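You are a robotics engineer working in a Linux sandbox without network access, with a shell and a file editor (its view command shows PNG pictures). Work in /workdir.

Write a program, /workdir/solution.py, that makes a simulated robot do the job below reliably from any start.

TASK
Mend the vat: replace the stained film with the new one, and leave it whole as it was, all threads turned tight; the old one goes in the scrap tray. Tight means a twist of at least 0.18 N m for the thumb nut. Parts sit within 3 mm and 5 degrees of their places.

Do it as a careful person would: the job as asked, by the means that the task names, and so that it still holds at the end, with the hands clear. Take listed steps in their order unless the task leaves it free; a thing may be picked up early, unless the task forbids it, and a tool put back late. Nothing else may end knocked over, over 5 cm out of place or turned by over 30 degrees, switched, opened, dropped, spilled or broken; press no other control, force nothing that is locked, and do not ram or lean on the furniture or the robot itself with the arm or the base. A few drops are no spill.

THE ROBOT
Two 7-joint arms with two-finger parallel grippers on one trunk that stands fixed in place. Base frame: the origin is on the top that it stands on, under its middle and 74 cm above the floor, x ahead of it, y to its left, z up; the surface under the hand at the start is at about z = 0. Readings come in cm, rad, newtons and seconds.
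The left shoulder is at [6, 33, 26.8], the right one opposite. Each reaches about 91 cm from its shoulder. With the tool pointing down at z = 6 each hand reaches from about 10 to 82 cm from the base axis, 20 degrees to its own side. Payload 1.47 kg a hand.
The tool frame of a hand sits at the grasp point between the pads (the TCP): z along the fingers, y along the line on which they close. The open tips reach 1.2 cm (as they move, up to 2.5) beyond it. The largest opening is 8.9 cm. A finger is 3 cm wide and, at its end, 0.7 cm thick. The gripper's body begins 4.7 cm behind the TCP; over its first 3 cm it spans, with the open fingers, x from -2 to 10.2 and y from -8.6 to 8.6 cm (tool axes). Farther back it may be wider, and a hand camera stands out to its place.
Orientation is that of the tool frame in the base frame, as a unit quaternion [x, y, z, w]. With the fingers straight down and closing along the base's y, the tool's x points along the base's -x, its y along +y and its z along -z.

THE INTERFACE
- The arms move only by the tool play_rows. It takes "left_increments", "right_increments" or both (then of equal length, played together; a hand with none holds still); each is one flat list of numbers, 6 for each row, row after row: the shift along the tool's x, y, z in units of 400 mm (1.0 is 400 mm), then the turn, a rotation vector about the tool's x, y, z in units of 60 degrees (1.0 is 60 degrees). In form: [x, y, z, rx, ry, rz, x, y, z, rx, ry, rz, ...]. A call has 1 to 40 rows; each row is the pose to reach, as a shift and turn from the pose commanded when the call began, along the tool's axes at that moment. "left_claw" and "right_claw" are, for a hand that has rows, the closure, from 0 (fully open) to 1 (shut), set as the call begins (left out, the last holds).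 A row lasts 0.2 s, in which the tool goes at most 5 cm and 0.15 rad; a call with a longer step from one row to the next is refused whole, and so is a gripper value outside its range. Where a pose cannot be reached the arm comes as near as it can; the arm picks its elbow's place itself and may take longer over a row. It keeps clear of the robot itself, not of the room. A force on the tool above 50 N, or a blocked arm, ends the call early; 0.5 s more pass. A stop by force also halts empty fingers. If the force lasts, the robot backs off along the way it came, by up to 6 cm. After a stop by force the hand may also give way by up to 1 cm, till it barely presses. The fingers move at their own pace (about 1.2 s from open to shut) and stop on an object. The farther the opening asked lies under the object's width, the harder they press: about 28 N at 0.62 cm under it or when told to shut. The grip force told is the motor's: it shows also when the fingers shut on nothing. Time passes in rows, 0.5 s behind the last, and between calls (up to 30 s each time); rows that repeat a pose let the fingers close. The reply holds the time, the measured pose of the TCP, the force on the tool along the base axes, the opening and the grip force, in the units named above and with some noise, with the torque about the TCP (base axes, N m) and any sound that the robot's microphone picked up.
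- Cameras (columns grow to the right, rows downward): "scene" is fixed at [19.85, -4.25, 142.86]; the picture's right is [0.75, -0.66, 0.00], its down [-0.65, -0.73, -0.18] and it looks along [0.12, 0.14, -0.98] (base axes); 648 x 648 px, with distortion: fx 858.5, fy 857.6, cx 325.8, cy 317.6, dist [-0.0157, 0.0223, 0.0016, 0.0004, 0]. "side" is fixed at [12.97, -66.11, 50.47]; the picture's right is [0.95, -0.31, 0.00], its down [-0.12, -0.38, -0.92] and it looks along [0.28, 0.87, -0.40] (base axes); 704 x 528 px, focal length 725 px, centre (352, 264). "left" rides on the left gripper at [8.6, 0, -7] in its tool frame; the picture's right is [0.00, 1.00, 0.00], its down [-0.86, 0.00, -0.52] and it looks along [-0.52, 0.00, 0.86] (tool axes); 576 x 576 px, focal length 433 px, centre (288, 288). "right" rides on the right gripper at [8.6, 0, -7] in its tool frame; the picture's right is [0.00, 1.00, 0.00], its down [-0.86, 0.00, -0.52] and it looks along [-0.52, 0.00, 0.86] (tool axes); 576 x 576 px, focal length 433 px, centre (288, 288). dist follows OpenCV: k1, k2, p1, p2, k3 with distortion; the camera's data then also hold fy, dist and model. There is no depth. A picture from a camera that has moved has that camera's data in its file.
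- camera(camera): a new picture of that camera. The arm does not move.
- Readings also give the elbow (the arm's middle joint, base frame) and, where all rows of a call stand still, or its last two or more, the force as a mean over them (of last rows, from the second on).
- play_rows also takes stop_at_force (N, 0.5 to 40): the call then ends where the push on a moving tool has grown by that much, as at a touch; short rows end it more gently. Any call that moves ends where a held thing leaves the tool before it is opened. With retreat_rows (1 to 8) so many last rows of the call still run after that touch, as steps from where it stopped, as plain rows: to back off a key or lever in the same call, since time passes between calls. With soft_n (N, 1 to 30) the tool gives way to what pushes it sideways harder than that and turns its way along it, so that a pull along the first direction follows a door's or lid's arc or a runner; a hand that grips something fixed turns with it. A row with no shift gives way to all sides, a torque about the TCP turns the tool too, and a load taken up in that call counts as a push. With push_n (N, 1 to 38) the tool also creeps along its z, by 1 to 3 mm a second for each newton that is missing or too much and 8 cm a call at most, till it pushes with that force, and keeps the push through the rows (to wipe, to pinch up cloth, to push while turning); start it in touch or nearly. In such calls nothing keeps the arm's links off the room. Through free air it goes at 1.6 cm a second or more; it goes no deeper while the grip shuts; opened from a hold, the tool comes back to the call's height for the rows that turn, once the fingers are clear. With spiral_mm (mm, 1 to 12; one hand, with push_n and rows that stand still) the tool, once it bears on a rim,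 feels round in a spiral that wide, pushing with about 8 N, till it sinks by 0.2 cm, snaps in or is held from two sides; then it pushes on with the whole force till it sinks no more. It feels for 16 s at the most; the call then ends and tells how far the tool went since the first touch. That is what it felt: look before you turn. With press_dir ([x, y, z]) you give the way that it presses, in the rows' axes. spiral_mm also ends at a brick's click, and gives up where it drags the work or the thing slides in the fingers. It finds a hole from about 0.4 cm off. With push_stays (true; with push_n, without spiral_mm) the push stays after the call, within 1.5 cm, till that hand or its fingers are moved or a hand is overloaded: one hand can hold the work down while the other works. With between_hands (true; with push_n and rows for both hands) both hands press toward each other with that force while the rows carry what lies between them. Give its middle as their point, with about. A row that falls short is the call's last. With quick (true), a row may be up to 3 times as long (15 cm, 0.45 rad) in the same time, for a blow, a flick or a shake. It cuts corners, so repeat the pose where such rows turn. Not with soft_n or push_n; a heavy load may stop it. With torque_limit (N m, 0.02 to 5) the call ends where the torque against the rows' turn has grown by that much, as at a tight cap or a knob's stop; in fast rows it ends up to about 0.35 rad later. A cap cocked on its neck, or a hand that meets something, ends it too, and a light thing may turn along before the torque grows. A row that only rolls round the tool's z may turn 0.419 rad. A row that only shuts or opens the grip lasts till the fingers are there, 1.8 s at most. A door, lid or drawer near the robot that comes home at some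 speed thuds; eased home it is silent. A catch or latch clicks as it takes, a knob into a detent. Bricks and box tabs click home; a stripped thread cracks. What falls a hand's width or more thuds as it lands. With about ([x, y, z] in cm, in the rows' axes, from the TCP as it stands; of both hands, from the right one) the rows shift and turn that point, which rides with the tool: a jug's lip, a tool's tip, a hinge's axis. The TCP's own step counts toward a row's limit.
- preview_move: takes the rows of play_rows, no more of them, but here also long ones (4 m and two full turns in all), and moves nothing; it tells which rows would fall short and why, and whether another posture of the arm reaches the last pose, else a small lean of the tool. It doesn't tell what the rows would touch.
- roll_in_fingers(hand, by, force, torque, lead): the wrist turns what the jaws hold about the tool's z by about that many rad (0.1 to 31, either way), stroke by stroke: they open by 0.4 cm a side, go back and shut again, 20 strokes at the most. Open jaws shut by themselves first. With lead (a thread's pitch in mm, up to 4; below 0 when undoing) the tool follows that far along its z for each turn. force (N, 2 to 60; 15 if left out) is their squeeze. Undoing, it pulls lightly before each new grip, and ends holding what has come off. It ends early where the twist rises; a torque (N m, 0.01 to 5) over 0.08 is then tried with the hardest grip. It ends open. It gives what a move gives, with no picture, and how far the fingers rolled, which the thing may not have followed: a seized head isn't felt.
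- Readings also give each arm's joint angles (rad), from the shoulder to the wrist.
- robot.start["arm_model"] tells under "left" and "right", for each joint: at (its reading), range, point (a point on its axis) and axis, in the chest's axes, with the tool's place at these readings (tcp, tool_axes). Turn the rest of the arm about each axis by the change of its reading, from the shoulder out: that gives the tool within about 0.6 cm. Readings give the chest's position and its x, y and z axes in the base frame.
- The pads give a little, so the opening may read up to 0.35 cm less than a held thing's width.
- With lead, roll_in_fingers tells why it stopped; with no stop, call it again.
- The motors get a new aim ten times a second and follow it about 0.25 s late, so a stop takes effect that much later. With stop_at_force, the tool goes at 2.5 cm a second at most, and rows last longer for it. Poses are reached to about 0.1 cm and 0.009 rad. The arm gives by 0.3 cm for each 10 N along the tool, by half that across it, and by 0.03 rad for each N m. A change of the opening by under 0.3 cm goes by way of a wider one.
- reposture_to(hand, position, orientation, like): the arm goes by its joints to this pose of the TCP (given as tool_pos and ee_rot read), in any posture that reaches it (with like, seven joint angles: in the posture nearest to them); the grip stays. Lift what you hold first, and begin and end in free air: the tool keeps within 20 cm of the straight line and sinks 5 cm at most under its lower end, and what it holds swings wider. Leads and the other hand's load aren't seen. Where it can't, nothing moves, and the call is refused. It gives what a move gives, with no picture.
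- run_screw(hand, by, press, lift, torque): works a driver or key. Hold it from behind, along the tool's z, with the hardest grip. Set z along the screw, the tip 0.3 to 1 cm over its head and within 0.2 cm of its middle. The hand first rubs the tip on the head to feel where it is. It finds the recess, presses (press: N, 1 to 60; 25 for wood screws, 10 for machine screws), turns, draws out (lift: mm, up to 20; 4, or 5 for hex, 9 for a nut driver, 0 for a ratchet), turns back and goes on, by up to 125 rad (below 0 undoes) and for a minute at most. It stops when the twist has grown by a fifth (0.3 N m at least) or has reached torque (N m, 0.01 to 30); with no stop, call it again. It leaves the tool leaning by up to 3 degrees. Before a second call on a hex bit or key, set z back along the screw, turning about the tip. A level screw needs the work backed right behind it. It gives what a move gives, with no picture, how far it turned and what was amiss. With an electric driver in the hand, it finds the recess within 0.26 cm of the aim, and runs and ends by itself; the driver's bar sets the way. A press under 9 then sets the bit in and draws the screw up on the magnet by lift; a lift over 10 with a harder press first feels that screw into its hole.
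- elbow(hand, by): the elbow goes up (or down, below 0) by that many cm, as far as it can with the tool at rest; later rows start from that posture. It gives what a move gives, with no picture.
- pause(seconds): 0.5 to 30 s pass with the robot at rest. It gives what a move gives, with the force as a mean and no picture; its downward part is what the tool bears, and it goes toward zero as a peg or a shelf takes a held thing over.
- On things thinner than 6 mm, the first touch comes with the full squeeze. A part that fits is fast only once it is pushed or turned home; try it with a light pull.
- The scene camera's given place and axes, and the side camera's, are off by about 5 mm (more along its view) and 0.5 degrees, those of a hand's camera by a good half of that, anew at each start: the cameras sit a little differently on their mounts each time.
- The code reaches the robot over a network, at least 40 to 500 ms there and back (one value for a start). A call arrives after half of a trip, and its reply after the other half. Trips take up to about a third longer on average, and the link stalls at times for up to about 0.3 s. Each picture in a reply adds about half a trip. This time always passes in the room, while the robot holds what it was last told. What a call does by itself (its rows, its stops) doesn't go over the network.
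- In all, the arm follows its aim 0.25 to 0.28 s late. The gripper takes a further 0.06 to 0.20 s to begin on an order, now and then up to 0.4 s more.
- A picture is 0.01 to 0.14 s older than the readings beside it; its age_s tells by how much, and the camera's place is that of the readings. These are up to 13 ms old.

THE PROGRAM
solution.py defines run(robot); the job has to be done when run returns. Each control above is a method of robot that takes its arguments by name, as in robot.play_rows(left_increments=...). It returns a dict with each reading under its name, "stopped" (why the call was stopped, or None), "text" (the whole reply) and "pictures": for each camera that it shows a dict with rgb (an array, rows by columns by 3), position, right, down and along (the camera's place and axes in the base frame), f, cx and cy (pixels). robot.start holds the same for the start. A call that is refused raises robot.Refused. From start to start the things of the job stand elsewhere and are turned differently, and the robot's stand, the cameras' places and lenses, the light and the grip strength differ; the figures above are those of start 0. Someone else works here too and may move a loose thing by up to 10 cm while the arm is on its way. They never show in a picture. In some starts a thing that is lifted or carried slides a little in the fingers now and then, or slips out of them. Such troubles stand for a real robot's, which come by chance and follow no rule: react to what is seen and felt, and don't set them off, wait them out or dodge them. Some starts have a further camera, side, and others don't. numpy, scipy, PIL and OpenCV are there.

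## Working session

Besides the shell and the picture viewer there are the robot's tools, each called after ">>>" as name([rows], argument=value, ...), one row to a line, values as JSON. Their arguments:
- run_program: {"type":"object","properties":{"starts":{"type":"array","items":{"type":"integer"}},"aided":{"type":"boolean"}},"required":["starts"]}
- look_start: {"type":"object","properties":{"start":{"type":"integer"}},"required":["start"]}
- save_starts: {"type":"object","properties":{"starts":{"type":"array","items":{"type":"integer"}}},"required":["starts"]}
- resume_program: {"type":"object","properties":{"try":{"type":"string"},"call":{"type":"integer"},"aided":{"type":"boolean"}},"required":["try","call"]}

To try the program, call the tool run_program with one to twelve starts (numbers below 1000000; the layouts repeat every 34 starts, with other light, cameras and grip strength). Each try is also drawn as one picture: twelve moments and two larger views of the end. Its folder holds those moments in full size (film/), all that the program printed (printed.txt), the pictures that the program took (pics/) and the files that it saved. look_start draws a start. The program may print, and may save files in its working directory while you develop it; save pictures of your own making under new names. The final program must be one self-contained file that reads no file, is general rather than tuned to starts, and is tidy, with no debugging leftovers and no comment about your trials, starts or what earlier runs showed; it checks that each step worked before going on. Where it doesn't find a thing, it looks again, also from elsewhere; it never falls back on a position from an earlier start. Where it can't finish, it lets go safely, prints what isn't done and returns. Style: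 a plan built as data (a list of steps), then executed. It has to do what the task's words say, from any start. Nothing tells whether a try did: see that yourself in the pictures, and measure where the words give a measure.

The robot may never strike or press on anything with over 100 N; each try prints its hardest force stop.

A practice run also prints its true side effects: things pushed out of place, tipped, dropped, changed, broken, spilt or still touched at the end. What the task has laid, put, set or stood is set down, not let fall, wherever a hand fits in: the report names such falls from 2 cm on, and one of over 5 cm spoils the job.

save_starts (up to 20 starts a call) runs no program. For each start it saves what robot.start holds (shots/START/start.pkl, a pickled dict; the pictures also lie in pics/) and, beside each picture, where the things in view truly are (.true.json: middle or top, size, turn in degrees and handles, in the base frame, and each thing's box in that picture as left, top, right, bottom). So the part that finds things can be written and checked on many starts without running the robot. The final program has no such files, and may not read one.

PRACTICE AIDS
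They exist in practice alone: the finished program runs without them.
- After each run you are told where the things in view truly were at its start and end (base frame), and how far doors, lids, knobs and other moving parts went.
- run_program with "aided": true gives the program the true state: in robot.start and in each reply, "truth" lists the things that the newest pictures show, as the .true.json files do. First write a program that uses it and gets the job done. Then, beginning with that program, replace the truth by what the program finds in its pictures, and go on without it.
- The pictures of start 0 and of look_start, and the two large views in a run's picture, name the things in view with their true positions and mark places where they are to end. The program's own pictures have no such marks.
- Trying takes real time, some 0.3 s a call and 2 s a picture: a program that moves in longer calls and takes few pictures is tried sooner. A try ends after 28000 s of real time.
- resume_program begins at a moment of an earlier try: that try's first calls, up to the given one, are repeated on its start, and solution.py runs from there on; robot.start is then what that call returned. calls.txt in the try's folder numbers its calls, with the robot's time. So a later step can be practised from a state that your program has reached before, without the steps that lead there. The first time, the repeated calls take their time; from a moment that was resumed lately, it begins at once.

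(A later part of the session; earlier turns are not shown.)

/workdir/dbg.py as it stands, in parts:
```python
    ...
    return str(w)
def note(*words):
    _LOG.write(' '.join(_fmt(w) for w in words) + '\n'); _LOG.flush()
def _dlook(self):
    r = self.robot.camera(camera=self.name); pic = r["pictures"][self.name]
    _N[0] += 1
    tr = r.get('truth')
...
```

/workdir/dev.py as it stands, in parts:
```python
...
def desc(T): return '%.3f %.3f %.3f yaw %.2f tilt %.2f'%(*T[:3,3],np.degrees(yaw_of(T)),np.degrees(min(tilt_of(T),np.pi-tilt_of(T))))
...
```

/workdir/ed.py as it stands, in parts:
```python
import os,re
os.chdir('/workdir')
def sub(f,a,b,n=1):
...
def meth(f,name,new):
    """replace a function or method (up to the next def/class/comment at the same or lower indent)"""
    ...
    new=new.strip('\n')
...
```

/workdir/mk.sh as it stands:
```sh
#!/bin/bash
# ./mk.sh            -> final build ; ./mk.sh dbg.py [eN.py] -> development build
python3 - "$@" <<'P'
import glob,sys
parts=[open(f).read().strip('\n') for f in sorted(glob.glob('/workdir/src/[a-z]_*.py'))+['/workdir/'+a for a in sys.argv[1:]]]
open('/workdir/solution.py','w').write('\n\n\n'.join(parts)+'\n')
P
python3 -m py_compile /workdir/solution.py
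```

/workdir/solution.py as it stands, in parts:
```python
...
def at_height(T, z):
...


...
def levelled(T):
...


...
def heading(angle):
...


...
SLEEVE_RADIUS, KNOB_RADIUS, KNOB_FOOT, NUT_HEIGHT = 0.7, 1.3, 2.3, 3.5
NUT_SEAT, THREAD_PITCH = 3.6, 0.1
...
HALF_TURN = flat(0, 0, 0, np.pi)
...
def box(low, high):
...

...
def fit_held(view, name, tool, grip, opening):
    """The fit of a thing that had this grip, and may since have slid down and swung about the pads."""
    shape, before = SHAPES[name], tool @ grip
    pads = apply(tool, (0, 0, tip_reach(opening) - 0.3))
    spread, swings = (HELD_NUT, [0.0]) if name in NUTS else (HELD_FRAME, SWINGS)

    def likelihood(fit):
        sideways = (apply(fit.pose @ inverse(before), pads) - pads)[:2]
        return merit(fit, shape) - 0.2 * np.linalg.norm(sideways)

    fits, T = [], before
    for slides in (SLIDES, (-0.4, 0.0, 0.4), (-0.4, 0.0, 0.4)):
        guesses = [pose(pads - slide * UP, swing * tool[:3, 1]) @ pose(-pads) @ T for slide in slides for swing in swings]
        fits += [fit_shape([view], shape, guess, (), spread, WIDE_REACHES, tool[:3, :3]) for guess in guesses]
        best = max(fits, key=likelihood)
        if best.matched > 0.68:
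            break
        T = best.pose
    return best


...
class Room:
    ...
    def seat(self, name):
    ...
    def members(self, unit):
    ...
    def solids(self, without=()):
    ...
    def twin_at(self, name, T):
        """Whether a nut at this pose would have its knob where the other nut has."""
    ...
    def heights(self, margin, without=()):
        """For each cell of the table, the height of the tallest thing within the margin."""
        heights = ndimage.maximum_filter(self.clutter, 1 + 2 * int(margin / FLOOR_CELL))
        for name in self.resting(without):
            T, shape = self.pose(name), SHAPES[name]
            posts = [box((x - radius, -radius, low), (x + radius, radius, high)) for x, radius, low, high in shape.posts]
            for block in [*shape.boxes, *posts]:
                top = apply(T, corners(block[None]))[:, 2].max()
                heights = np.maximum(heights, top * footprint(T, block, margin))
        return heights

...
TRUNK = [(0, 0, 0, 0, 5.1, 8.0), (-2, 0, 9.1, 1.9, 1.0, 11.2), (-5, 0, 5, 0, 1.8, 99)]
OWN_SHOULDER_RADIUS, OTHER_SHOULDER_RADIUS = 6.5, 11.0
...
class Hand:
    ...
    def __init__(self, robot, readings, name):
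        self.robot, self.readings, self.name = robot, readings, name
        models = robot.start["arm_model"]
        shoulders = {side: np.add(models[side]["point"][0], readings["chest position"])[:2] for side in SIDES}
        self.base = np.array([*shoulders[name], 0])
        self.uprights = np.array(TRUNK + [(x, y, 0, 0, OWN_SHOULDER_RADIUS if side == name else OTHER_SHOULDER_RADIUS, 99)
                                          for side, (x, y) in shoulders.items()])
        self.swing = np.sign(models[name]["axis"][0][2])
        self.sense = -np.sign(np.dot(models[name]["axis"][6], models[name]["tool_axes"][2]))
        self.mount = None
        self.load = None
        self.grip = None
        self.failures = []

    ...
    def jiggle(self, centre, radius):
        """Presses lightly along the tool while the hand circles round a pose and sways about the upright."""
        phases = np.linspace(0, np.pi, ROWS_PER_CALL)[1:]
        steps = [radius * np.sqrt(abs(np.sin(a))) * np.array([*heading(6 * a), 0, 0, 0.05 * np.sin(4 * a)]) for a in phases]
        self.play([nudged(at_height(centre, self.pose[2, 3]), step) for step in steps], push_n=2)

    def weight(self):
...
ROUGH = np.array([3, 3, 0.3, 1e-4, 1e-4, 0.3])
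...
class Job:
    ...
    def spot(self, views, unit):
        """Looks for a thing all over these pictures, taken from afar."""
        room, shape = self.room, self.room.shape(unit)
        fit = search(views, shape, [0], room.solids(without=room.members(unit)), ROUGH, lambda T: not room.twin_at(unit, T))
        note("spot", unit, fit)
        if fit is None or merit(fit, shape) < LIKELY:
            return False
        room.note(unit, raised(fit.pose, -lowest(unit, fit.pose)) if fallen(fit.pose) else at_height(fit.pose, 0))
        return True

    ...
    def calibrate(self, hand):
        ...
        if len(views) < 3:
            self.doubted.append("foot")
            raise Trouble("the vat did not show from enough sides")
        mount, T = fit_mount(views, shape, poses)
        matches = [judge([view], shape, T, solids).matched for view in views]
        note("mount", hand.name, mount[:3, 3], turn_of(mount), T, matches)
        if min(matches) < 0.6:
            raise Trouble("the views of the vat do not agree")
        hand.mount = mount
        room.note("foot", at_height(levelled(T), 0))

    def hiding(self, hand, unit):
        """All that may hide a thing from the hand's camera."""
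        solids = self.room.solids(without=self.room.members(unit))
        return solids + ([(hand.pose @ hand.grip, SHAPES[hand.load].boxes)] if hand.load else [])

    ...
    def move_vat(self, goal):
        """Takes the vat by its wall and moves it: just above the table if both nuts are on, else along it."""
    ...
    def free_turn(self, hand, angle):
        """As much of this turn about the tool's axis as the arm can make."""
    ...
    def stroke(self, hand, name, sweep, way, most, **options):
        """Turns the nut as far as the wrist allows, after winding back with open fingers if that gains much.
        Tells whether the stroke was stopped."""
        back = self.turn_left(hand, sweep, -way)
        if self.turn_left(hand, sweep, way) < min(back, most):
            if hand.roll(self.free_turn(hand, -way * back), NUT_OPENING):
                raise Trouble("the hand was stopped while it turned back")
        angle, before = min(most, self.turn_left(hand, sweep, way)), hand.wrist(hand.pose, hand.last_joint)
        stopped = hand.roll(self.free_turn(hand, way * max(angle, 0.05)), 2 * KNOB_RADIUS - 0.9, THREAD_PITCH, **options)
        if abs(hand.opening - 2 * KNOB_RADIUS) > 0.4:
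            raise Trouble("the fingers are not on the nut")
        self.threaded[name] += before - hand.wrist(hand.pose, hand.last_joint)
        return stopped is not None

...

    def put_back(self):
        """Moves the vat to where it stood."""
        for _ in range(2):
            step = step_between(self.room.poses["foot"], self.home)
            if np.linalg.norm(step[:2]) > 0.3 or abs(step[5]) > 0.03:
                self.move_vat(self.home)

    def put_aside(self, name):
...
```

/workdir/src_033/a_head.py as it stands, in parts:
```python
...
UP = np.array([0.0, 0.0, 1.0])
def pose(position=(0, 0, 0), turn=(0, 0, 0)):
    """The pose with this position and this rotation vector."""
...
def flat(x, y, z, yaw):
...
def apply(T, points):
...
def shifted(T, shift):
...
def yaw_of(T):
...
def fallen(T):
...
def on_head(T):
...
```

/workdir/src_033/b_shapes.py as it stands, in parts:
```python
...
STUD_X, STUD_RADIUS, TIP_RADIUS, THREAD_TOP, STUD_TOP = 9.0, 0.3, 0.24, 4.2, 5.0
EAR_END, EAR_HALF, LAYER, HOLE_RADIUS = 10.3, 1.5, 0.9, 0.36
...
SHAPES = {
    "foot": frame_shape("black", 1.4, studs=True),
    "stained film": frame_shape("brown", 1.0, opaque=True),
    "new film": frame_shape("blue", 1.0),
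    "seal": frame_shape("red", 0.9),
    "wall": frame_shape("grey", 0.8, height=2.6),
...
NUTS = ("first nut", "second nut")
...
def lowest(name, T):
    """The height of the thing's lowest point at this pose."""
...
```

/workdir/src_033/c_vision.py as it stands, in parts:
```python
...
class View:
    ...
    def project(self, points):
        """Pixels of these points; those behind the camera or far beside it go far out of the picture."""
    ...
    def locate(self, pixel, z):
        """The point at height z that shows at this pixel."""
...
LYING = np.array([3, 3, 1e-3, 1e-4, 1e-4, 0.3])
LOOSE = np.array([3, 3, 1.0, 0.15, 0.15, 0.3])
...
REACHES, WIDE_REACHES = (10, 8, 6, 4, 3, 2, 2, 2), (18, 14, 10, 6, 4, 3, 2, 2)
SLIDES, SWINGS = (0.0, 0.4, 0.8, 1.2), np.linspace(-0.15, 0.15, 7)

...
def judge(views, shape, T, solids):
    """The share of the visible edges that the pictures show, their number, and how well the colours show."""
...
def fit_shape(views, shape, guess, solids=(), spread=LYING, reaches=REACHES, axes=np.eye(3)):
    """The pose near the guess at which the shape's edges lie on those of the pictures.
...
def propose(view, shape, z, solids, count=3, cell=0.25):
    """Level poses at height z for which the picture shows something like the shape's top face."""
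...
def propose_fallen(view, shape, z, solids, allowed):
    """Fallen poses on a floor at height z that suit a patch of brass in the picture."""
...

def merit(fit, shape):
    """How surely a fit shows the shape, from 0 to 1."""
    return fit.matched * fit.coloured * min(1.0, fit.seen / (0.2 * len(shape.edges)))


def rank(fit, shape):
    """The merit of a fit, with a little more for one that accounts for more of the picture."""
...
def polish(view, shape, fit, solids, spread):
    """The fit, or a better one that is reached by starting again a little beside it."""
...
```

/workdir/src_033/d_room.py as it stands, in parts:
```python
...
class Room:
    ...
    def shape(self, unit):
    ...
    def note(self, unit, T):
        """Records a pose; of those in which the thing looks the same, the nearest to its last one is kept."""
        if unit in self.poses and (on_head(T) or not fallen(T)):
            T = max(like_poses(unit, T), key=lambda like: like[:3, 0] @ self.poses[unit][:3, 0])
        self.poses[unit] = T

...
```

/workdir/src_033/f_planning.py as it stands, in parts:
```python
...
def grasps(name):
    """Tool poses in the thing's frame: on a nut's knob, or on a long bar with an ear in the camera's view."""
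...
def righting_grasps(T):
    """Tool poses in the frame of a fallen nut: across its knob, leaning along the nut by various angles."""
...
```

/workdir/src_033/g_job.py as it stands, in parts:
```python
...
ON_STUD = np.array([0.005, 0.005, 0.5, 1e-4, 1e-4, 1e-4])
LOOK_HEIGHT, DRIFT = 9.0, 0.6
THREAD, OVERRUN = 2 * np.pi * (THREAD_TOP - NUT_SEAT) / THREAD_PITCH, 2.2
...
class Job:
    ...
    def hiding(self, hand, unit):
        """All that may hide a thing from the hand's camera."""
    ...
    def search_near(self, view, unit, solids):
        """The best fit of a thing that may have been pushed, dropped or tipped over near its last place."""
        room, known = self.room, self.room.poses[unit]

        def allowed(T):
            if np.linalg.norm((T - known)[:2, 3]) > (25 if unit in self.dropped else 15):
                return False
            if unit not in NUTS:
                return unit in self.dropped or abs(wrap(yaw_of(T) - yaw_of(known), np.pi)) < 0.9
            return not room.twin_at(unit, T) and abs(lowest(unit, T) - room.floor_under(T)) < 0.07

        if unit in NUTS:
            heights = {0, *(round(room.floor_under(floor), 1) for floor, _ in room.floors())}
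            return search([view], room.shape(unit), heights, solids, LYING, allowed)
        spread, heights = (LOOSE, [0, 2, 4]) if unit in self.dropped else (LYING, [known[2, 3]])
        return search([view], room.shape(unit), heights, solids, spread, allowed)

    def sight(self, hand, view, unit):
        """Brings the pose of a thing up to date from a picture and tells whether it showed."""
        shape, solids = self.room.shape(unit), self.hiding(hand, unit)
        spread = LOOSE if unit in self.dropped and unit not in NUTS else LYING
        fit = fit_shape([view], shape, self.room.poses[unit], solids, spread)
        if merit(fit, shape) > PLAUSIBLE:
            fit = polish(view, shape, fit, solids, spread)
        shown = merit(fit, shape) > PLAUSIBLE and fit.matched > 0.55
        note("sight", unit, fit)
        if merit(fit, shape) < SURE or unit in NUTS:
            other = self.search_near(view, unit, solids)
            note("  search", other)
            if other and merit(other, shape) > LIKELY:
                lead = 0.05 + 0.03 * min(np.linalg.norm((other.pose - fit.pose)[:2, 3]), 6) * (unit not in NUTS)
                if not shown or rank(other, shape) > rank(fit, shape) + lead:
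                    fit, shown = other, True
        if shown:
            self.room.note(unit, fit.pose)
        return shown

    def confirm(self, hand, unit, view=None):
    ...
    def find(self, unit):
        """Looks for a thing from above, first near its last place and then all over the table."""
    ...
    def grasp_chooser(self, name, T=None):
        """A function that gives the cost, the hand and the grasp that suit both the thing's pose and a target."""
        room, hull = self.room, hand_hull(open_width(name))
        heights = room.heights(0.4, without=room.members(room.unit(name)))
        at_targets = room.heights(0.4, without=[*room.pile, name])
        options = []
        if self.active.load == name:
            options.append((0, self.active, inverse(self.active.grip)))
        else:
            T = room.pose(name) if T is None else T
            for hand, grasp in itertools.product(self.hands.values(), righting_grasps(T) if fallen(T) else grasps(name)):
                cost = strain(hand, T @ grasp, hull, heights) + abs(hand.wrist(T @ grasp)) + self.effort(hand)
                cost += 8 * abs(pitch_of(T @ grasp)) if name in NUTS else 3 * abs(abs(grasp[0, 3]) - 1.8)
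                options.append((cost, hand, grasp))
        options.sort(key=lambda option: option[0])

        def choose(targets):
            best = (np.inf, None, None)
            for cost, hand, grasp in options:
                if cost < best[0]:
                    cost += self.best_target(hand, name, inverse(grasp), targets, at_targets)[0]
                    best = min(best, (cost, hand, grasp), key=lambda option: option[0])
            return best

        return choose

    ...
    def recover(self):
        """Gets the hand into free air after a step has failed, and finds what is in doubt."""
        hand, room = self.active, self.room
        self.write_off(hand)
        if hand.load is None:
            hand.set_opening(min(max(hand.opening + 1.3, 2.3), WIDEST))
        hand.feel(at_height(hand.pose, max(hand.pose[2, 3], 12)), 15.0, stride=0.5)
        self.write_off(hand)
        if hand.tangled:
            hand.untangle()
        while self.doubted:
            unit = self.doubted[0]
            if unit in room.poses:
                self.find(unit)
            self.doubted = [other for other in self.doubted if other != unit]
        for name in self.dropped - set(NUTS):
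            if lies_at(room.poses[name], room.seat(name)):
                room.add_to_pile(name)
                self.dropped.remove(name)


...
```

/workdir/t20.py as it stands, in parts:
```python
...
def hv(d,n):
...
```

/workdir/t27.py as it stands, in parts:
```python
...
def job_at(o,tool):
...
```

```bash
cd /workdir && cat > p35.py <<'E'
from ed import *
meth('c','search','''
def leanings(view, shape, T):
    """Poses in which a frame, leaning on something, would show at the same place in the picture."""
    middle, found = view.project(apply(T, shape.top * UP)), []
    for roll, pitch in itertools.product(ROLLS, PITCHES):
        turned = flat(0, 0, 0, yaw_of(T)) @ pose(turn=(roll, pitch, 0)) @ pose(-shape.top * UP)
        height = LAYER / 2 - apply(turned, shape.hull)[:, 2].min()
        found.append(shifted(turned, view.locate(middle, height)))
    return found


def search(views, shape, heights, solids=(), spread=LYING, allowed=lambda T: True):
    """The best fit of the shape at any allowed pose in one of the pictures, or None."""
    fits = []
    for view, z in itertools.product(views, heights):
        guesses = propose(view, shape, z, solids) + propose_fallen(view, shape, z, solids, allowed)
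        fits += [(view, fit_shape([view], shape, guess, solids, spread)) for guess in guesses if allowed(guess)]
    best = sorted(fits, key=lambda pair: -rank(pair[1], shape))[:2]
    fits = [polish(view, shape, fit, solids, spread) for view, fit in best if fit.coloured > 0.4]
    return max(fits, key=lambda fit: rank(fit, shape), default=None)
''')
sub('c','SLIDES, SWINGS =','ROLLS, PITCHES = np.linspace(-0.75, 0.75, 7), (-0.22, 0.0, 0.22)\nSLIDES, SWINGS =')
E
python3 p35.py && cat > t29.py <<'E'
from t27 import *
d='runs/033_start142'; shape=SHAPES['stained film']
for n in (31,32,33,36,37,38,39,40,41,85,86,87):
    o,tool,v=hv(d,n); j,h=job_at(o,tool); j.dropped={'stained film'}
    known=flat(22.8,-2.1,0,np.radians(106)); j.room.poses['stained film']=known
    sol=j.hiding(h,'stained film')
    t=time.time(); a=j.search_near(v,'stained film',sol); t1=time.time()-t
    out=[]
    for T in [known]+([a.pose] if a else []):
        t=time.time()
        fits=[fit_shape([v],shape,g,sol,LOOSE,WIDE_REACHES) for g in leanings(v,shape,T)]
        fits.sort(key=lambda f:-rank(f,shape)); b=fits[0]
        out.append('%s m%.2f n%d c%.2f x%d %.1fs'%(desc(b.pose),b.matched,b.seen,b.coloured,sum(rank(f,shape)>rank(b,shape)-0.05 for f in fits),time.time()-t))
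    print(n,'level:',a and (desc(a.pose),round(a.matched,2),a.seen),'%.1fs'%t1); [print('     ',x) for x in out]
E
OMP_NUM_THREADS=1 python3 t29.py; grep -l "left the fingers\|held thing left" runs/03*/log.txt runs/029*/log.txt
```

```text
31 level: ('21.603 -2.757 -0.813 yaw 105.50 tilt 4.68', np.float64(0.81), 197) 3.5s
      22.871 -1.802 3.262 yaw 105.69 tilt 21.37 m0.50 n406 c0.56 x4 1.5s
      21.940 -2.136 1.415 yaw 103.58 tilt 12.34 m0.44 n409 c0.87 x2 1.6s
32 level: ('21.766 -2.582 0.311 yaw 105.54 tilt 6.65', np.float64(0.52), 327) 3.0s
      22.891 -1.798 3.338 yaw 105.66 tilt 21.46 m0.54 n405 c0.56 x3 1.9s
      21.924 -2.163 1.711 yaw 103.70 tilt 15.26 m0.44 n411 c0.87 x2 2.5s
33 level: ('22.048 -2.186 -0.923 yaw 105.83 tilt 22.52', np.float64(0.62), 221) 4.8s
      22.240 -2.181 3.414 yaw 105.81 tilt 40.20 m0.47 n387 c0.59 x2 1.9s
      21.977 -2.172 1.667 yaw 105.68 tilt 30.82 m0.47 n336 c0.83 x2 2.3s
36 level: ('29.785 -1.917 3.631 yaw 105.44 tilt 20.20', np.float64(0.67), 159) 3.8s
      21.622 -0.963 0.962 yaw 105.94 tilt 25.53 m0.38 n285 c0.39 x1 2.0s
      29.745 -2.046 3.826 yaw 104.03 tilt 20.99 m0.69 n146 c0.64 x4 1.3s
37 level: ('22.017 -2.155 0.842 yaw 103.98 tilt 14.07', np.float64(0.44), 362) 3.7s
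      23.029 -1.799 3.055 yaw 105.97 tilt 2.54 m0.48 n406 c0.56 x7 2.5s
      22.722 -1.850 3.014 yaw 105.21 tilt 35.20 m0.41 n404 c0.85 x2 2.5s
38 level: ('21.777 -2.132 -0.351 yaw 105.84 tilt 1.40', np.float64(0.66), 171) 3.1s
      21.922 -1.022 0.968 yaw 106.25 tilt 22.45 m0.40 n268 c0.72 x2 1.2s
      21.671 -2.106 0.863 yaw 105.95 tilt 19.00 m0.54 n265 c0.87 x1 1.3s
39 level: ('22.809 -2.085 3.814 yaw 102.79 tilt 5.08', np.float64(0.49), 404) 2.6s
      24.261 -1.742 4.962 yaw 100.63 tilt 38.02 m0.52 n406 c0.37 x4 1.7s
      22.774 -2.162 4.843 yaw 105.98 tilt 42.22 m0.94 n386 c0.99 x4 1.8s
40 level: ('26.598 -4.114 2.681 yaw 104.07 tilt 14.44', np.float64(0.44), 413) 4.1s
      23.179 -2.275 -0.289 yaw 103.14 tilt 25.26 m0.54 n253 c0.88 x1 2.0s
      26.197 -3.456 3.507 yaw 101.08 tilt 23.14 m0.45 n403 c0.48 x5 2.2s
41 level: ('22.603 -2.116 4.427 yaw 105.41 tilt 40.53', np.float64(0.84), 413) 3.3s
      24.040 -2.281 1.592 yaw 103.53 tilt 39.33 m0.46 n361 c0.46 x1 2.3s
      22.751 -2.155 4.792 yaw 106.11 tilt 40.83 m0.89 n413 c0.99 x5 1.7s
85 level: ('23.353 -2.123 4.641 yaw 101.85 tilt 6.22', np.float64(0.49), 405) 2.7s
      23.799 -1.873 4.281 yaw 105.40 tilt 33.48 m0.58 n387 c0.37 x3 2.3s
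      22.787 -2.182 4.834 yaw 106.00 tilt 41.72 m0.95 n386 c0.99 x4 2.1s
86 level: ('21.411 -2.205 2.661 yaw 102.10 tilt 7.05', np.float64(0.37), 405) 4.0s
      21.820 -1.906 1.916 yaw 105.98 tilt 6.47 m0.50 n413 c0.45 x5 2.0s
      22.755 -2.280 0.660 yaw 98.99 tilt 40.81 m0.44 n291 c0.64 x2 1.9s
87 level: ('22.802 -2.165 4.822 yaw 106.04 tilt 42.21', np.float64(0.86), 413) 2.7s
      23.519 -2.109 0.723 yaw 102.54 tilt 37.81 m0.44 n324 c0.48 x1 1.7s
      22.802 -2.166 4.827 yaw 106.05 tilt 42.15 m0.86 n413 c0.99 x4 2.2s
runs/030_start110/log.txt
runs/030_start114/log.txt
runs/030_start115/log.txt
runs/030_start122/log.txt
runs/033_start136/log.txt
runs/033_start142/log.txt
runs/029_start104/log.txt
runs/029_start106/log.txt
runs/029_start108/log.txt
```

```bash
cd /workdir && cp src_033/c_vision.py src/c_vision.py && cat > p35.py <<'E'
from ed import *
meth('c','search','''
def search(views, shape, heights, solids=(), spread=LYING, allowed=lambda T: True, hints=()):
    """The best fit of the shape at any allowed pose in one of the pictures, or None."""
    fits = [(view, fit_shape([view], shape, hint, solids, spread, WIDE_REACHES)) for view in views for hint in hints]
    for view, z in itertools.product(views, heights):
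        guesses = propose(view, shape, z, solids) + propose_fallen(view, shape, z, solids, allowed)
        fits += [(view, fit_shape([view], shape, guess, solids, spread)) for guess in guesses if allowed(guess)]
    best = sorted(fits, key=lambda pair: -rank(pair[1], shape))[:2]
    fits = [polish(view, shape, fit, solids, spread) for view, fit in best if fit.coloured > 0.4]
    return max(fits, key=lambda fit: rank(fit, shape), default=None)
''')
meth('c','merit','''
def merit(fit, shape):
    """How surely a fit shows the shape, from 0 to 1; one that reaches well into the table counts for less."""
    sunk = np.clip(-0.8 - apply(fit.pose, shape.hull)[:, 2].min(), 0, 1)
    return fit.matched * fit.coloured * min(1.0, fit.seen / (0.2 * len(shape.edges))) * (1 - sunk)
''')
sub('g','''        spread, heights = (LOOSE, [0, 2, 4]) if unit in self.dropped else (LYING, [known[2, 3]])
        return search([view], room.shape(unit), heights, solids, spread, allowed)
''','''        if unit in self.dropped:
            perches = [room.poses["foot"] @ perch for perch in PERCHES]
            return search([view], room.shape(unit), [0, 2, 4], solids, LOOSE, allowed, perches)
        return search([view], room.shape(unit), [known[2, 3]], solids, LYING, allowed)
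''')
sub('g','LOOK_HEIGHT, DRIFT','''PERCHES = [pose((0, 0, STUD_TOP - 0.1 - STUD_X * abs(pitch)), (roll, pitch, 0))
           for roll in np.linspace(-0.75, 0.75, 7) for pitch in (0, 0.12, -0.12)]
LOOK_HEIGHT, DRIFT''')
sub('g','''            unit = self.doubted[0]
            if unit in room.poses:
                self.find(unit)
            self.doubted = [other for other in self.doubted if other != unit]
''','''            unit = self.doubted[0]
            self.doubted = [other for other in self.doubted if other != unit]
            if unit in room.poses:
                self.find(unit)
''')
E
python3 p35.py && cat > t29.py <<'E'
from t27 import *
d='runs/033_start142'; shape=SHAPES['stained film']
for n in (31,32,33,36,37,38,39,40,41,85,86,87):
    o,tool,v=hv(d,n); j,h=job_at(o,tool); j.dropped={'stained film'}
    known=flat(22.8,-2.1,0,np.radians(106)); j.room.poses['stained film']=known
    t=time.time(); s=j.sight(h,v,'stained film'); t1=time.time()-t
    T=j.room.poses['stained film']; f=judge([v],shape,T,j.hiding(h,'stained film'))
    print(n,s,desc(T),round(f.matched,2),f.seen,'%.1fs'%t1, 'foot', j.sight(h,v,'foot'),desc(j.room.poses['foot']))
E
OMP_NUM_THREADS=1 python3 t29.py; grep -h "^spot\|^calibrate" runs/03[23]*/log.txt | awk '{for(i=1;i<=NF;i++) if ($i ~ /^</) print $(i+2)}' | sort -n | awk '{a[NR]=$1} END{print a[1],a[3],a[10],a[int(NR/2)],a[NR-10],a[NR]}'
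```

```text
31 True 22.818 -2.224 4.832 yaw 105.63 tilt 52.14 0.94 404 5.9s foot True 22.710 -2.245 0.002 yaw 105.71 tilt 0.00
32 True 22.820 -2.225 4.767 yaw 105.71 tilt 51.57 0.95 404 4.3s foot True 22.709 -2.251 0.002 yaw 105.70 tilt 0.00
33 True 22.521 -2.288 5.104 yaw 106.45 tilt 48.00 0.63 387 7.0s foot True 22.768 -2.301 0.002 yaw 105.81 tilt 0.00
36 False 22.800 -2.100 0.000 yaw 106.00 tilt 0.00 0.19 278 5.5s foot True 22.760 -2.277 0.003 yaw 105.78 tilt 0.00
37 True 22.813 -2.207 4.791 yaw 105.65 tilt 51.86 0.96 404 4.7s foot True 22.706 -2.240 0.002 yaw 105.72 tilt 0.00
38 True 21.777 -2.132 -0.351 yaw 105.84 tilt 1.40 0.66 171 4.9s foot False 22.766 -2.276 0.002 yaw 105.88 tilt 0.00
39 True 22.774 -2.157 4.845 yaw 106.04 tilt 42.20 0.95 386 3.2s foot True 22.670 -2.237 0.002 yaw 105.64 tilt 0.00
40 True 22.728 -2.210 4.924 yaw 106.12 tilt 41.67 0.96 407 4.2s foot True 22.754 -2.295 0.002 yaw 105.75 tilt 0.00
41 True 22.798 -2.160 4.861 yaw 106.14 tilt 41.95 0.85 413 3.2s foot True 22.682 -2.248 0.002 yaw 105.75 tilt 0.00
85 True 22.778 -2.192 4.821 yaw 105.93 tilt 41.29 0.95 386 4.3s foot True 22.678 -2.267 0.000 yaw 105.64 tilt 0.00
86 True 22.737 -2.232 4.890 yaw 106.16 tilt 41.62 0.96 407 7.9s foot True 22.766 -2.298 0.000 yaw 105.73 tilt 0.00
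87 True 22.802 -2.165 4.824 yaw 106.05 tilt 42.19 0.86 413 4.3s foot True 22.721 -2.246 0.000 yaw 105.67 tilt 0.00
-1.45 -1.27 -0.71 -0.14 0.64 1.02
```

```bash
cd /workdir && cat > p36.py <<'E'
from ed import *
meth('c','merit','''
def merit(fit, shape):
    """How surely a fit shows the shape, from 0 to 1."""
    return fit.matched * fit.coloured * min(1.0, fit.seen / (0.2 * len(shape.edges)))
''')
sub('g','''        if shown:
            self.room.note(unit, fit.pose)
        return shown
''','''        if not shown or lowest(unit, fit.pose) < -0.6:
            return False
        self.room.note(unit, fit.pose)
        return True
''')
sub('g','''            for hand, grasp in itertools.product(self.hands.values(), righting_grasps(T) if fallen(T) else grasps(name)):
''','''            ways = righting_grasps(T) if name in NUTS and fallen(T) else grasps(name)
            for hand, grasp in itertools.product(self.hands.values(), ways):
''')
sub('g','np.linspace(-0.75, 0.75, 7) for pitch','np.linspace(-0.9, 0.9, 7) for pitch')
sub('d','(on_head(T) or not fallen(T)):','(unit not in NUTS or on_head(T) or not fallen(T)):')
E
python3 p36.py && OMP_NUM_THREADS=1 python3 t29.py; grep -n "fallen(" src/*.py; grep -n -A32 "TROUBLE" runs/033_start136/log.txt | grep "TROUBLE\|sight\|search\|held\|STEP" | cut -c1-150; grep -n -B6 -A12 "TROUBLE" runs/033_start146/log.txt | cut -c1-150
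```

```text
31 True 22.789 -2.235 4.823 yaw 105.71 tilt 52.77 0.98 404 3.7s foot True 22.710 -2.245 0.002 yaw 105.71 tilt 0.00
32 True 22.781 -2.241 4.818 yaw 105.71 tilt 52.87 0.98 404 2.9s foot True 22.709 -2.251 0.002 yaw 105.70 tilt 0.00
33 True 22.847 -2.276 4.782 yaw 105.71 tilt 52.44 0.98 388 4.8s foot True 22.766 -2.304 0.002 yaw 105.79 tilt 0.00
36 True 22.791 -2.233 4.857 yaw 105.78 tilt 52.39 0.9 254 4.2s foot True 22.749 -2.274 0.003 yaw 105.77 tilt 0.00
37 True 22.782 -2.217 4.810 yaw 105.66 tilt 52.76 0.97 404 3.9s foot True 22.706 -2.240 0.002 yaw 105.72 tilt 0.00
38 True 22.818 -2.198 4.820 yaw 105.80 tilt 52.41 0.94 309 3.4s foot True 22.760 -2.248 0.002 yaw 105.95 tilt 0.00
39 True 22.774 -2.161 4.844 yaw 106.00 tilt 42.21 0.95 386 3.2s foot True 22.670 -2.237 0.002 yaw 105.64 tilt 0.00
40 True 22.730 -2.213 4.919 yaw 106.13 tilt 41.66 0.95 407 5.3s foot True 22.754 -2.295 0.002 yaw 105.75 tilt 0.00
41 True 22.802 -2.160 4.867 yaw 106.15 tilt 42.01 0.85 413 3.4s foot True 22.682 -2.248 0.002 yaw 105.75 tilt 0.00
85 True 22.787 -2.178 4.837 yaw 106.04 tilt 41.79 0.95 386 3.1s foot True 22.679 -2.268 0.000 yaw 105.64 tilt 0.00
86 True 23.381 -2.223 3.538 yaw 106.84 tilt 40.26 0.84 407 6.9s foot True 22.751 -2.296 0.000 yaw 105.89 tilt 0.00
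87 True 22.803 -2.165 4.825 yaw 106.05 tilt 42.21 0.86 413 4.7s foot True 22.721 -2.246 0.000 yaw 105.67 tilt 0.00
src/a_head.py:70:def fallen(T):
src/c_vision.py:275:def propose_fallen(view, shape, z, solids, allowed):
src/c_vision.py:315:        guesses = propose(view, shape, z, solids) + propose_fallen(view, shape, z, solids, allowed)
src/d_room.py:58:        if unit in self.poses and (unit not in NUTS or on_head(T) or not fallen(T)):
src/g_job.py:77:        room.note(unit, raised(fit.pose, -lowest(unit, fit.pose)) if fallen(fit.pose) else at_height(fit.pose, 0))
src/g_job.py:248:            ways = righting_grasps(T) if name in NUTS and fallen(T) else grasps(name)
src/g_job.py:417:                T, askew = room.pose(name), fallen(room.pose(name))
169:TROUBLE the left hand did not arrive: stopped in row 11 (left hand): the held thing left the tool; the commanded pose is now the measured one
174-sight seal <38.92 19.57 -1.43 y108.8 t10.5> m0.29 n425 c0.19
175-  search <36.57 17.45 1.82 y101.3 t17.1> m0.97 n464 c0.99
178-sight foot <14.20 3.77 0.00 y105.7 t0.0> m0.98 n678 c0.99
181-sight first nut <15.87 -12.05 0.00 y-67.5 t0.0> m0.87 n110 c0.99
182-  search <15.87 -12.05 0.00 y0.0 t0.0> m0.87 n110 c0.99
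185-sight second nut <21.84 -9.79 0.00 y-67.5 t0.0> m0.93 n110 c0.98
186-  search <21.84 -9.79 0.00 y-0.0 t0.0> m0.92 n108 c0.98
189-sight seal <36.61 17.48 1.86 y101.4 t17.5> m0.98 n435 c0.99
197-held seal <36.52 17.51 7.25 y101.5 t17.2> m0.89 n274 c0.98 (0.02 0.06 0.02 | 0.25 -0.19 -0.08)
200-held seal <41.89 20.94 3.99 y110.2 t0.1> m0.93 n269 c0.98 (-0.03 0.01 -0.03 | -0.13 0.09 0.06)
223:TROUBLE the stained film has left the fingers
228-sight stained film <14.18 3.75 1.01 y105.7 t0.5> m0.97 n384 c0.99
231-sight foot <14.20 3.76 0.00 y105.8 t0.0> m0.92 n298 c0.95
234-sight first nut <15.85 -12.05 0.00 y-67.5 t0.0> m0.89 n110 c0.99
235-  search <15.85 -12.05 0.00 y0.0 t0.0> m0.88 n110 c0.99
238-sight second nut <21.82 -9.77 0.00 y-67.5 t0.0> m0.93 n110 c0.98
239-  search <21.82 -9.77 0.00 y-0.0 t0.0> m0.92 n108 c0.98
242-sight foot <14.22 3.77 0.00 y105.7 t0.0> m0.96 n577 c0.99
249-held stained film <14.20 3.68 8.09 y105.8 t0.3> m0.95 n215 c0.99 (0.03 0.00 -0.08 | 0.23 -0.00 -0.05)
250-sight foot <14.22 3.74 0.00 y105.7 t0.0> m0.91 n117 c0.97
253-held stained film <34.64 43.60 5.20 y179.9 t0.3> m0.96 n219 c0.98 (-0.05 -0.00 0.01 | -0.26 -0.09 -0.04)
254-sight tray <34.25 44.55 0.00 y0.3 t0.0> m0.90 n47 c0.99
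275-seated <26.92 -5.75 1.89 y65.7 t0.3> m0.97 n435 c0.99 (0.03 0.01 0.09 | 0.12 -0.25 -0.05)
276-STEP put on the wall
277-     499.9 r play6 claw=0.75 p [34.71, -15.96, 11.87] psi 70.21 tilt 0.4 F [0.1, -0.3, -0.1] T [-0.05, -0.03, 0.03] op 2.18/0 J [0.4, 0.1, 0.0, -0
278-  [pic 42 right] 
279-sight wall <37.91 -19.08 0.00 y70.6 t0.0> m0.09 n399 c0.95
280-  search <39.17 -21.81 0.00 y70.7 t0.0> m0.86 n373 c0.99
281:TROUBLE the wall has moved
282-     502.4 r play1 claw=0.61 p [34.71, -15.93, 11.87] psi 70.78 tilt 0.3 F [0.2, -0.5, 0.2] T [0.01, -0.01, 0.07] op 3.50/0 J [0.4, 0.1, 0.0, -0.7
283-     503.3 r play1 force=15.0 p [34.71, -15.95, 11.98] psi 70.78 tilt 0.3 F [-0.9, -0.1, 0.3] T [-0.03, 0.01, 0.01] op 3.50/0 J [0.4, 0.1, 0.0, -0
284-     506.2 r play10 claw=0.0 p [42.85, -20.6, 25.75] psi 18.32 tilt 14.4 F [-0.2, 0.3, -0.5] T [0.03, 0.04, -0.02] op 8.89/0 J [0.2, 0.1, 0.1, -0.
285-  [pic 43 right] 
286-sight wall <39.11 -21.80 0.00 y70.7 t0.0> m0.84 n473 c0.99
287-     509.6 r play10 claw=0.75 p [35.71, -18.65, 11.83] psi 70.62 tilt 0.3 F [-0.7, 0.2, 0.3] T [0.0, 0.01, -0.02] op 2.25/0 J [0.4, 0.1, 0.0, -0.8
288-  [pic 44 right] 
289-sight wall <39.19 -21.85 0.00 y70.6 t0.0> m0.91 n407 c0.99
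290-     511.2 r play2  p [35.82, -18.88, 8.84] psi 70.46 tilt 0.4 F [-1.1, 0.2, -0.4] T [-0.02, 0.02, 0.03] op 2.25/0 J [0.4, 0.0, 0.0, -0.8]  
291-     515.7 r play19 force=4.0 p [35.88, -18.68, 3.24] psi 71.04 tilt 0.1 F [0.1, -0.3, 0.0] T [-0.01, -0.04, 0.0] op 2.25/0 J [0.4, 0.1, -0.0, -0.
292-     516.8 r play2  p [35.76, -18.76, 2.9] psi 70.46 tilt 0.1 F [0.7, -0.3, 0.6] T [-0.01, -0.02, 0.01] op 2.25/0 J [0.4, 0.1, -0.0, -0.8]  
293-     518.3 r play1 claw=1.0 p [35.79, -18.76, 2.91] psi 70.46 tilt 0.1 F [0.0, 1.0, -0.8] T [0.24, -0.07, -0.02] op 0.81/27 J [0.4, 0.1, -0.0, -0.
```

```bash
cd /workdir && cat > p37.py <<'E'
from ed import *
meth('g','lies_at','''
def lies_at(T, seat, tolerance=0.35):
    """Whether both holes of a frame at this pose are in their places on the seat."""
    holes = [(STUD_X, 0, 0), (-STUD_X, 0, 0)]
    misses = [np.linalg.norm(apply(like, holes) - apply(seat, holes), axis=1).max() for like in (T, T @ HALF_TURN)]
    return min(misses) < tolerance
''')
sub('g','''        hand.mount = mount
        room.note("foot", at_height(levelled(T), 0))
''','''        room.note("foot", at_height(levelled(T), 0))
        untouched = all(other.mount is None for other in self.hands.values())
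        if untouched and lies_at(room.poses["foot"], self.home, 1.5):
            self.home = room.poses["foot"]
        hand.mount = mount
''')
meth('g','put_back','''
    def put_back(self):
        """Moves the vat to where it stood."""
        for _ in range(3):
            if not lies_at(self.room.poses["foot"], self.home, 0.22):
                self.move_vat(self.home)
''')
E
python3 p37.py && cat > strip.py <<'E'
# final build: the sources without the development notes
import glob,re
s='\n\n\n'.join(open(f).read().strip('\n') for f in sorted(glob.glob('/workdir/src/[a-z]_*.py')))+'\n'
s=s.replace('def note(*words):\n    pass\n\n\n','')
s=re.sub(r'^ *note\(.*\n','',s,flags=re.M)
open('/workdir/solution.py','w').write(s)
E
python3 strip.py && python3 -m py_compile solution.py && grep -n "note(" solution.py; awk 'length>120{print FILENAME": "FNR": "length}' solution.py; cat > unused.py <<'E'
import ast,re,collections
src=open('/workdir/solution.py').read(); t=ast.parse(src)
uses=collections.Counter(n.id for n in ast.walk(t) if isinstance(n,ast.Name) and isinstance(n.ctx,ast.Load))+collections.Counter(n.attr for n in ast.walk(t) if isinstance(n,ast.Attribute) and isinstance(n.ctx,ast.Load))
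for n in ast.walk(t):
    if isinstance(n,(ast.FunctionDef,ast.ClassDef)) and not uses[n.name] and not n.name.startswith('__'): print('unused def',n.name)
    if isinstance(n,ast.Attribute) and isinstance(n.ctx,ast.Store) and not uses[n.attr]: print('unused attr',n.attr)
    if isinstance(n,ast.FunctionDef):
        loc=collections.Counter(m.id for m in ast.walk(n) if isinstance(m,ast.Name) and isinstance(m.ctx,ast.Load))
        for m in ast.walk(n):
            if isinstance(m,ast.Name) and isinstance(m.ctx,ast.Store) and not loc[m.id] and m.id!='_': print('unused local',n.name,m.id)
        for a in n.args.args:
            if not loc[a.arg]: print('unused arg',n.name,a.arg)
for n in t.body:
    if isinstance(n,ast.Assign):
        for m in ast.walk(n.targets[0]):
            if isinstance(m,ast.Name) and not uses[m.id]: print('unused const',m.id)
E
python3 unused.py; ./mk.sh dbg.py
```

```text
715:    def note(self, unit, T):
1269:        room.note(unit, raised(fit.pose, -lowest(unit, fit.pose)) if fallen(fit.pose) else at_height(fit.pose, 0))
1309:            room.note("foot", at_height(fit.pose, 0))
1319:        room.note("foot", at_height(levelled(T), 0))
1365:        self.room.note(unit, fit.pose)
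1647:        room.note("foot", at_height(levelled(hand.pose @ grip), 0))
1663:            room.note("foot", fit.pose)
solution.py: 651: 122
solution.py: 767: 121
solution.py: 848: 122
solution.py: 974: 124
solution.py: 1266: 124
solution.py: 1766: 121
unused def run
unused arg sample self
unused arg check_load self
unused arg best_target self
unused arg let_go self
unused arg turn_left self
unused arg free_turn self
unused arg comes_off self
```

```bash
cd /workdir && cat > p38.py <<'E'
from ed import *
sub('c','''        guesses = [pose(pads - slide * UP, swing * tool[:3, 1]) @ pose(-pads) @ T for slide in slides for swing in swings]
''','''        guesses = [pose(pads - slide * UP, swing * tool[:3, 1]) @ pose(-pads) @ T
                   for slide in slides for swing in swings]
''')
sub('d','''            posts = [box((x - radius, -radius, low), (x + radius, radius, high)) for x, radius, low, high in shape.posts]
''','''            posts = [box((x - r, -r, low), (x + r, r, high)) for x, r, low, high in shape.posts]
''')
sub('e','''        self.uprights = np.array(TRUNK + [(x, y, 0, 0, OWN_SHOULDER_RADIUS if side == name else OTHER_SHOULDER_RADIUS, 99)
                                          for side, (x, y) in shoulders.items()])
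''','''        columns = [(x, y, 0, 0, OWN_SHOULDER_RADIUS if side == name else OTHER_SHOULDER_RADIUS, 99)
                   for side, (x, y) in shoulders.items()]
        self.uprights = np.array(TRUNK + columns)
''')
sub('e','''        steps = [radius * np.sqrt(abs(np.sin(a))) * np.array([*heading(6 * a), 0, 0, 0.05 * np.sin(4 * a)]) for a in phases]
''','''        steps = [radius * np.sqrt(abs(np.sin(a))) * np.array([*heading(6 * a), 0, 0, 0.05 * np.sin(4 * a)])
                 for a in phases]
''')
sub('g','''        fit = search(views, shape, [0], room.solids(without=room.members(unit)), ROUGH, lambda T: not room.twin_at(unit, T))
''','''        solids = room.solids(without=room.members(unit))
        fit = search(views, shape, [0], solids, ROUGH, lambda T: not room.twin_at(unit, T))
''')
sub('g','''        stopped = hand.roll(self.free_turn(hand, way * max(angle, 0.05)), 2 * KNOB_RADIUS - 0.9, THREAD_PITCH, **options)
''','''        turn = self.free_turn(hand, way * max(angle, 0.05))
        stopped = hand.roll(turn, 2 * KNOB_RADIUS - 0.9, THREAD_PITCH, **options)
''')
E
python3 p38.py && python3 strip.py && awk 'length>120{print FILENAME": "FNR": "length}' solution.py; ./mk.sh dbg.py
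```

```text
(no output)
```

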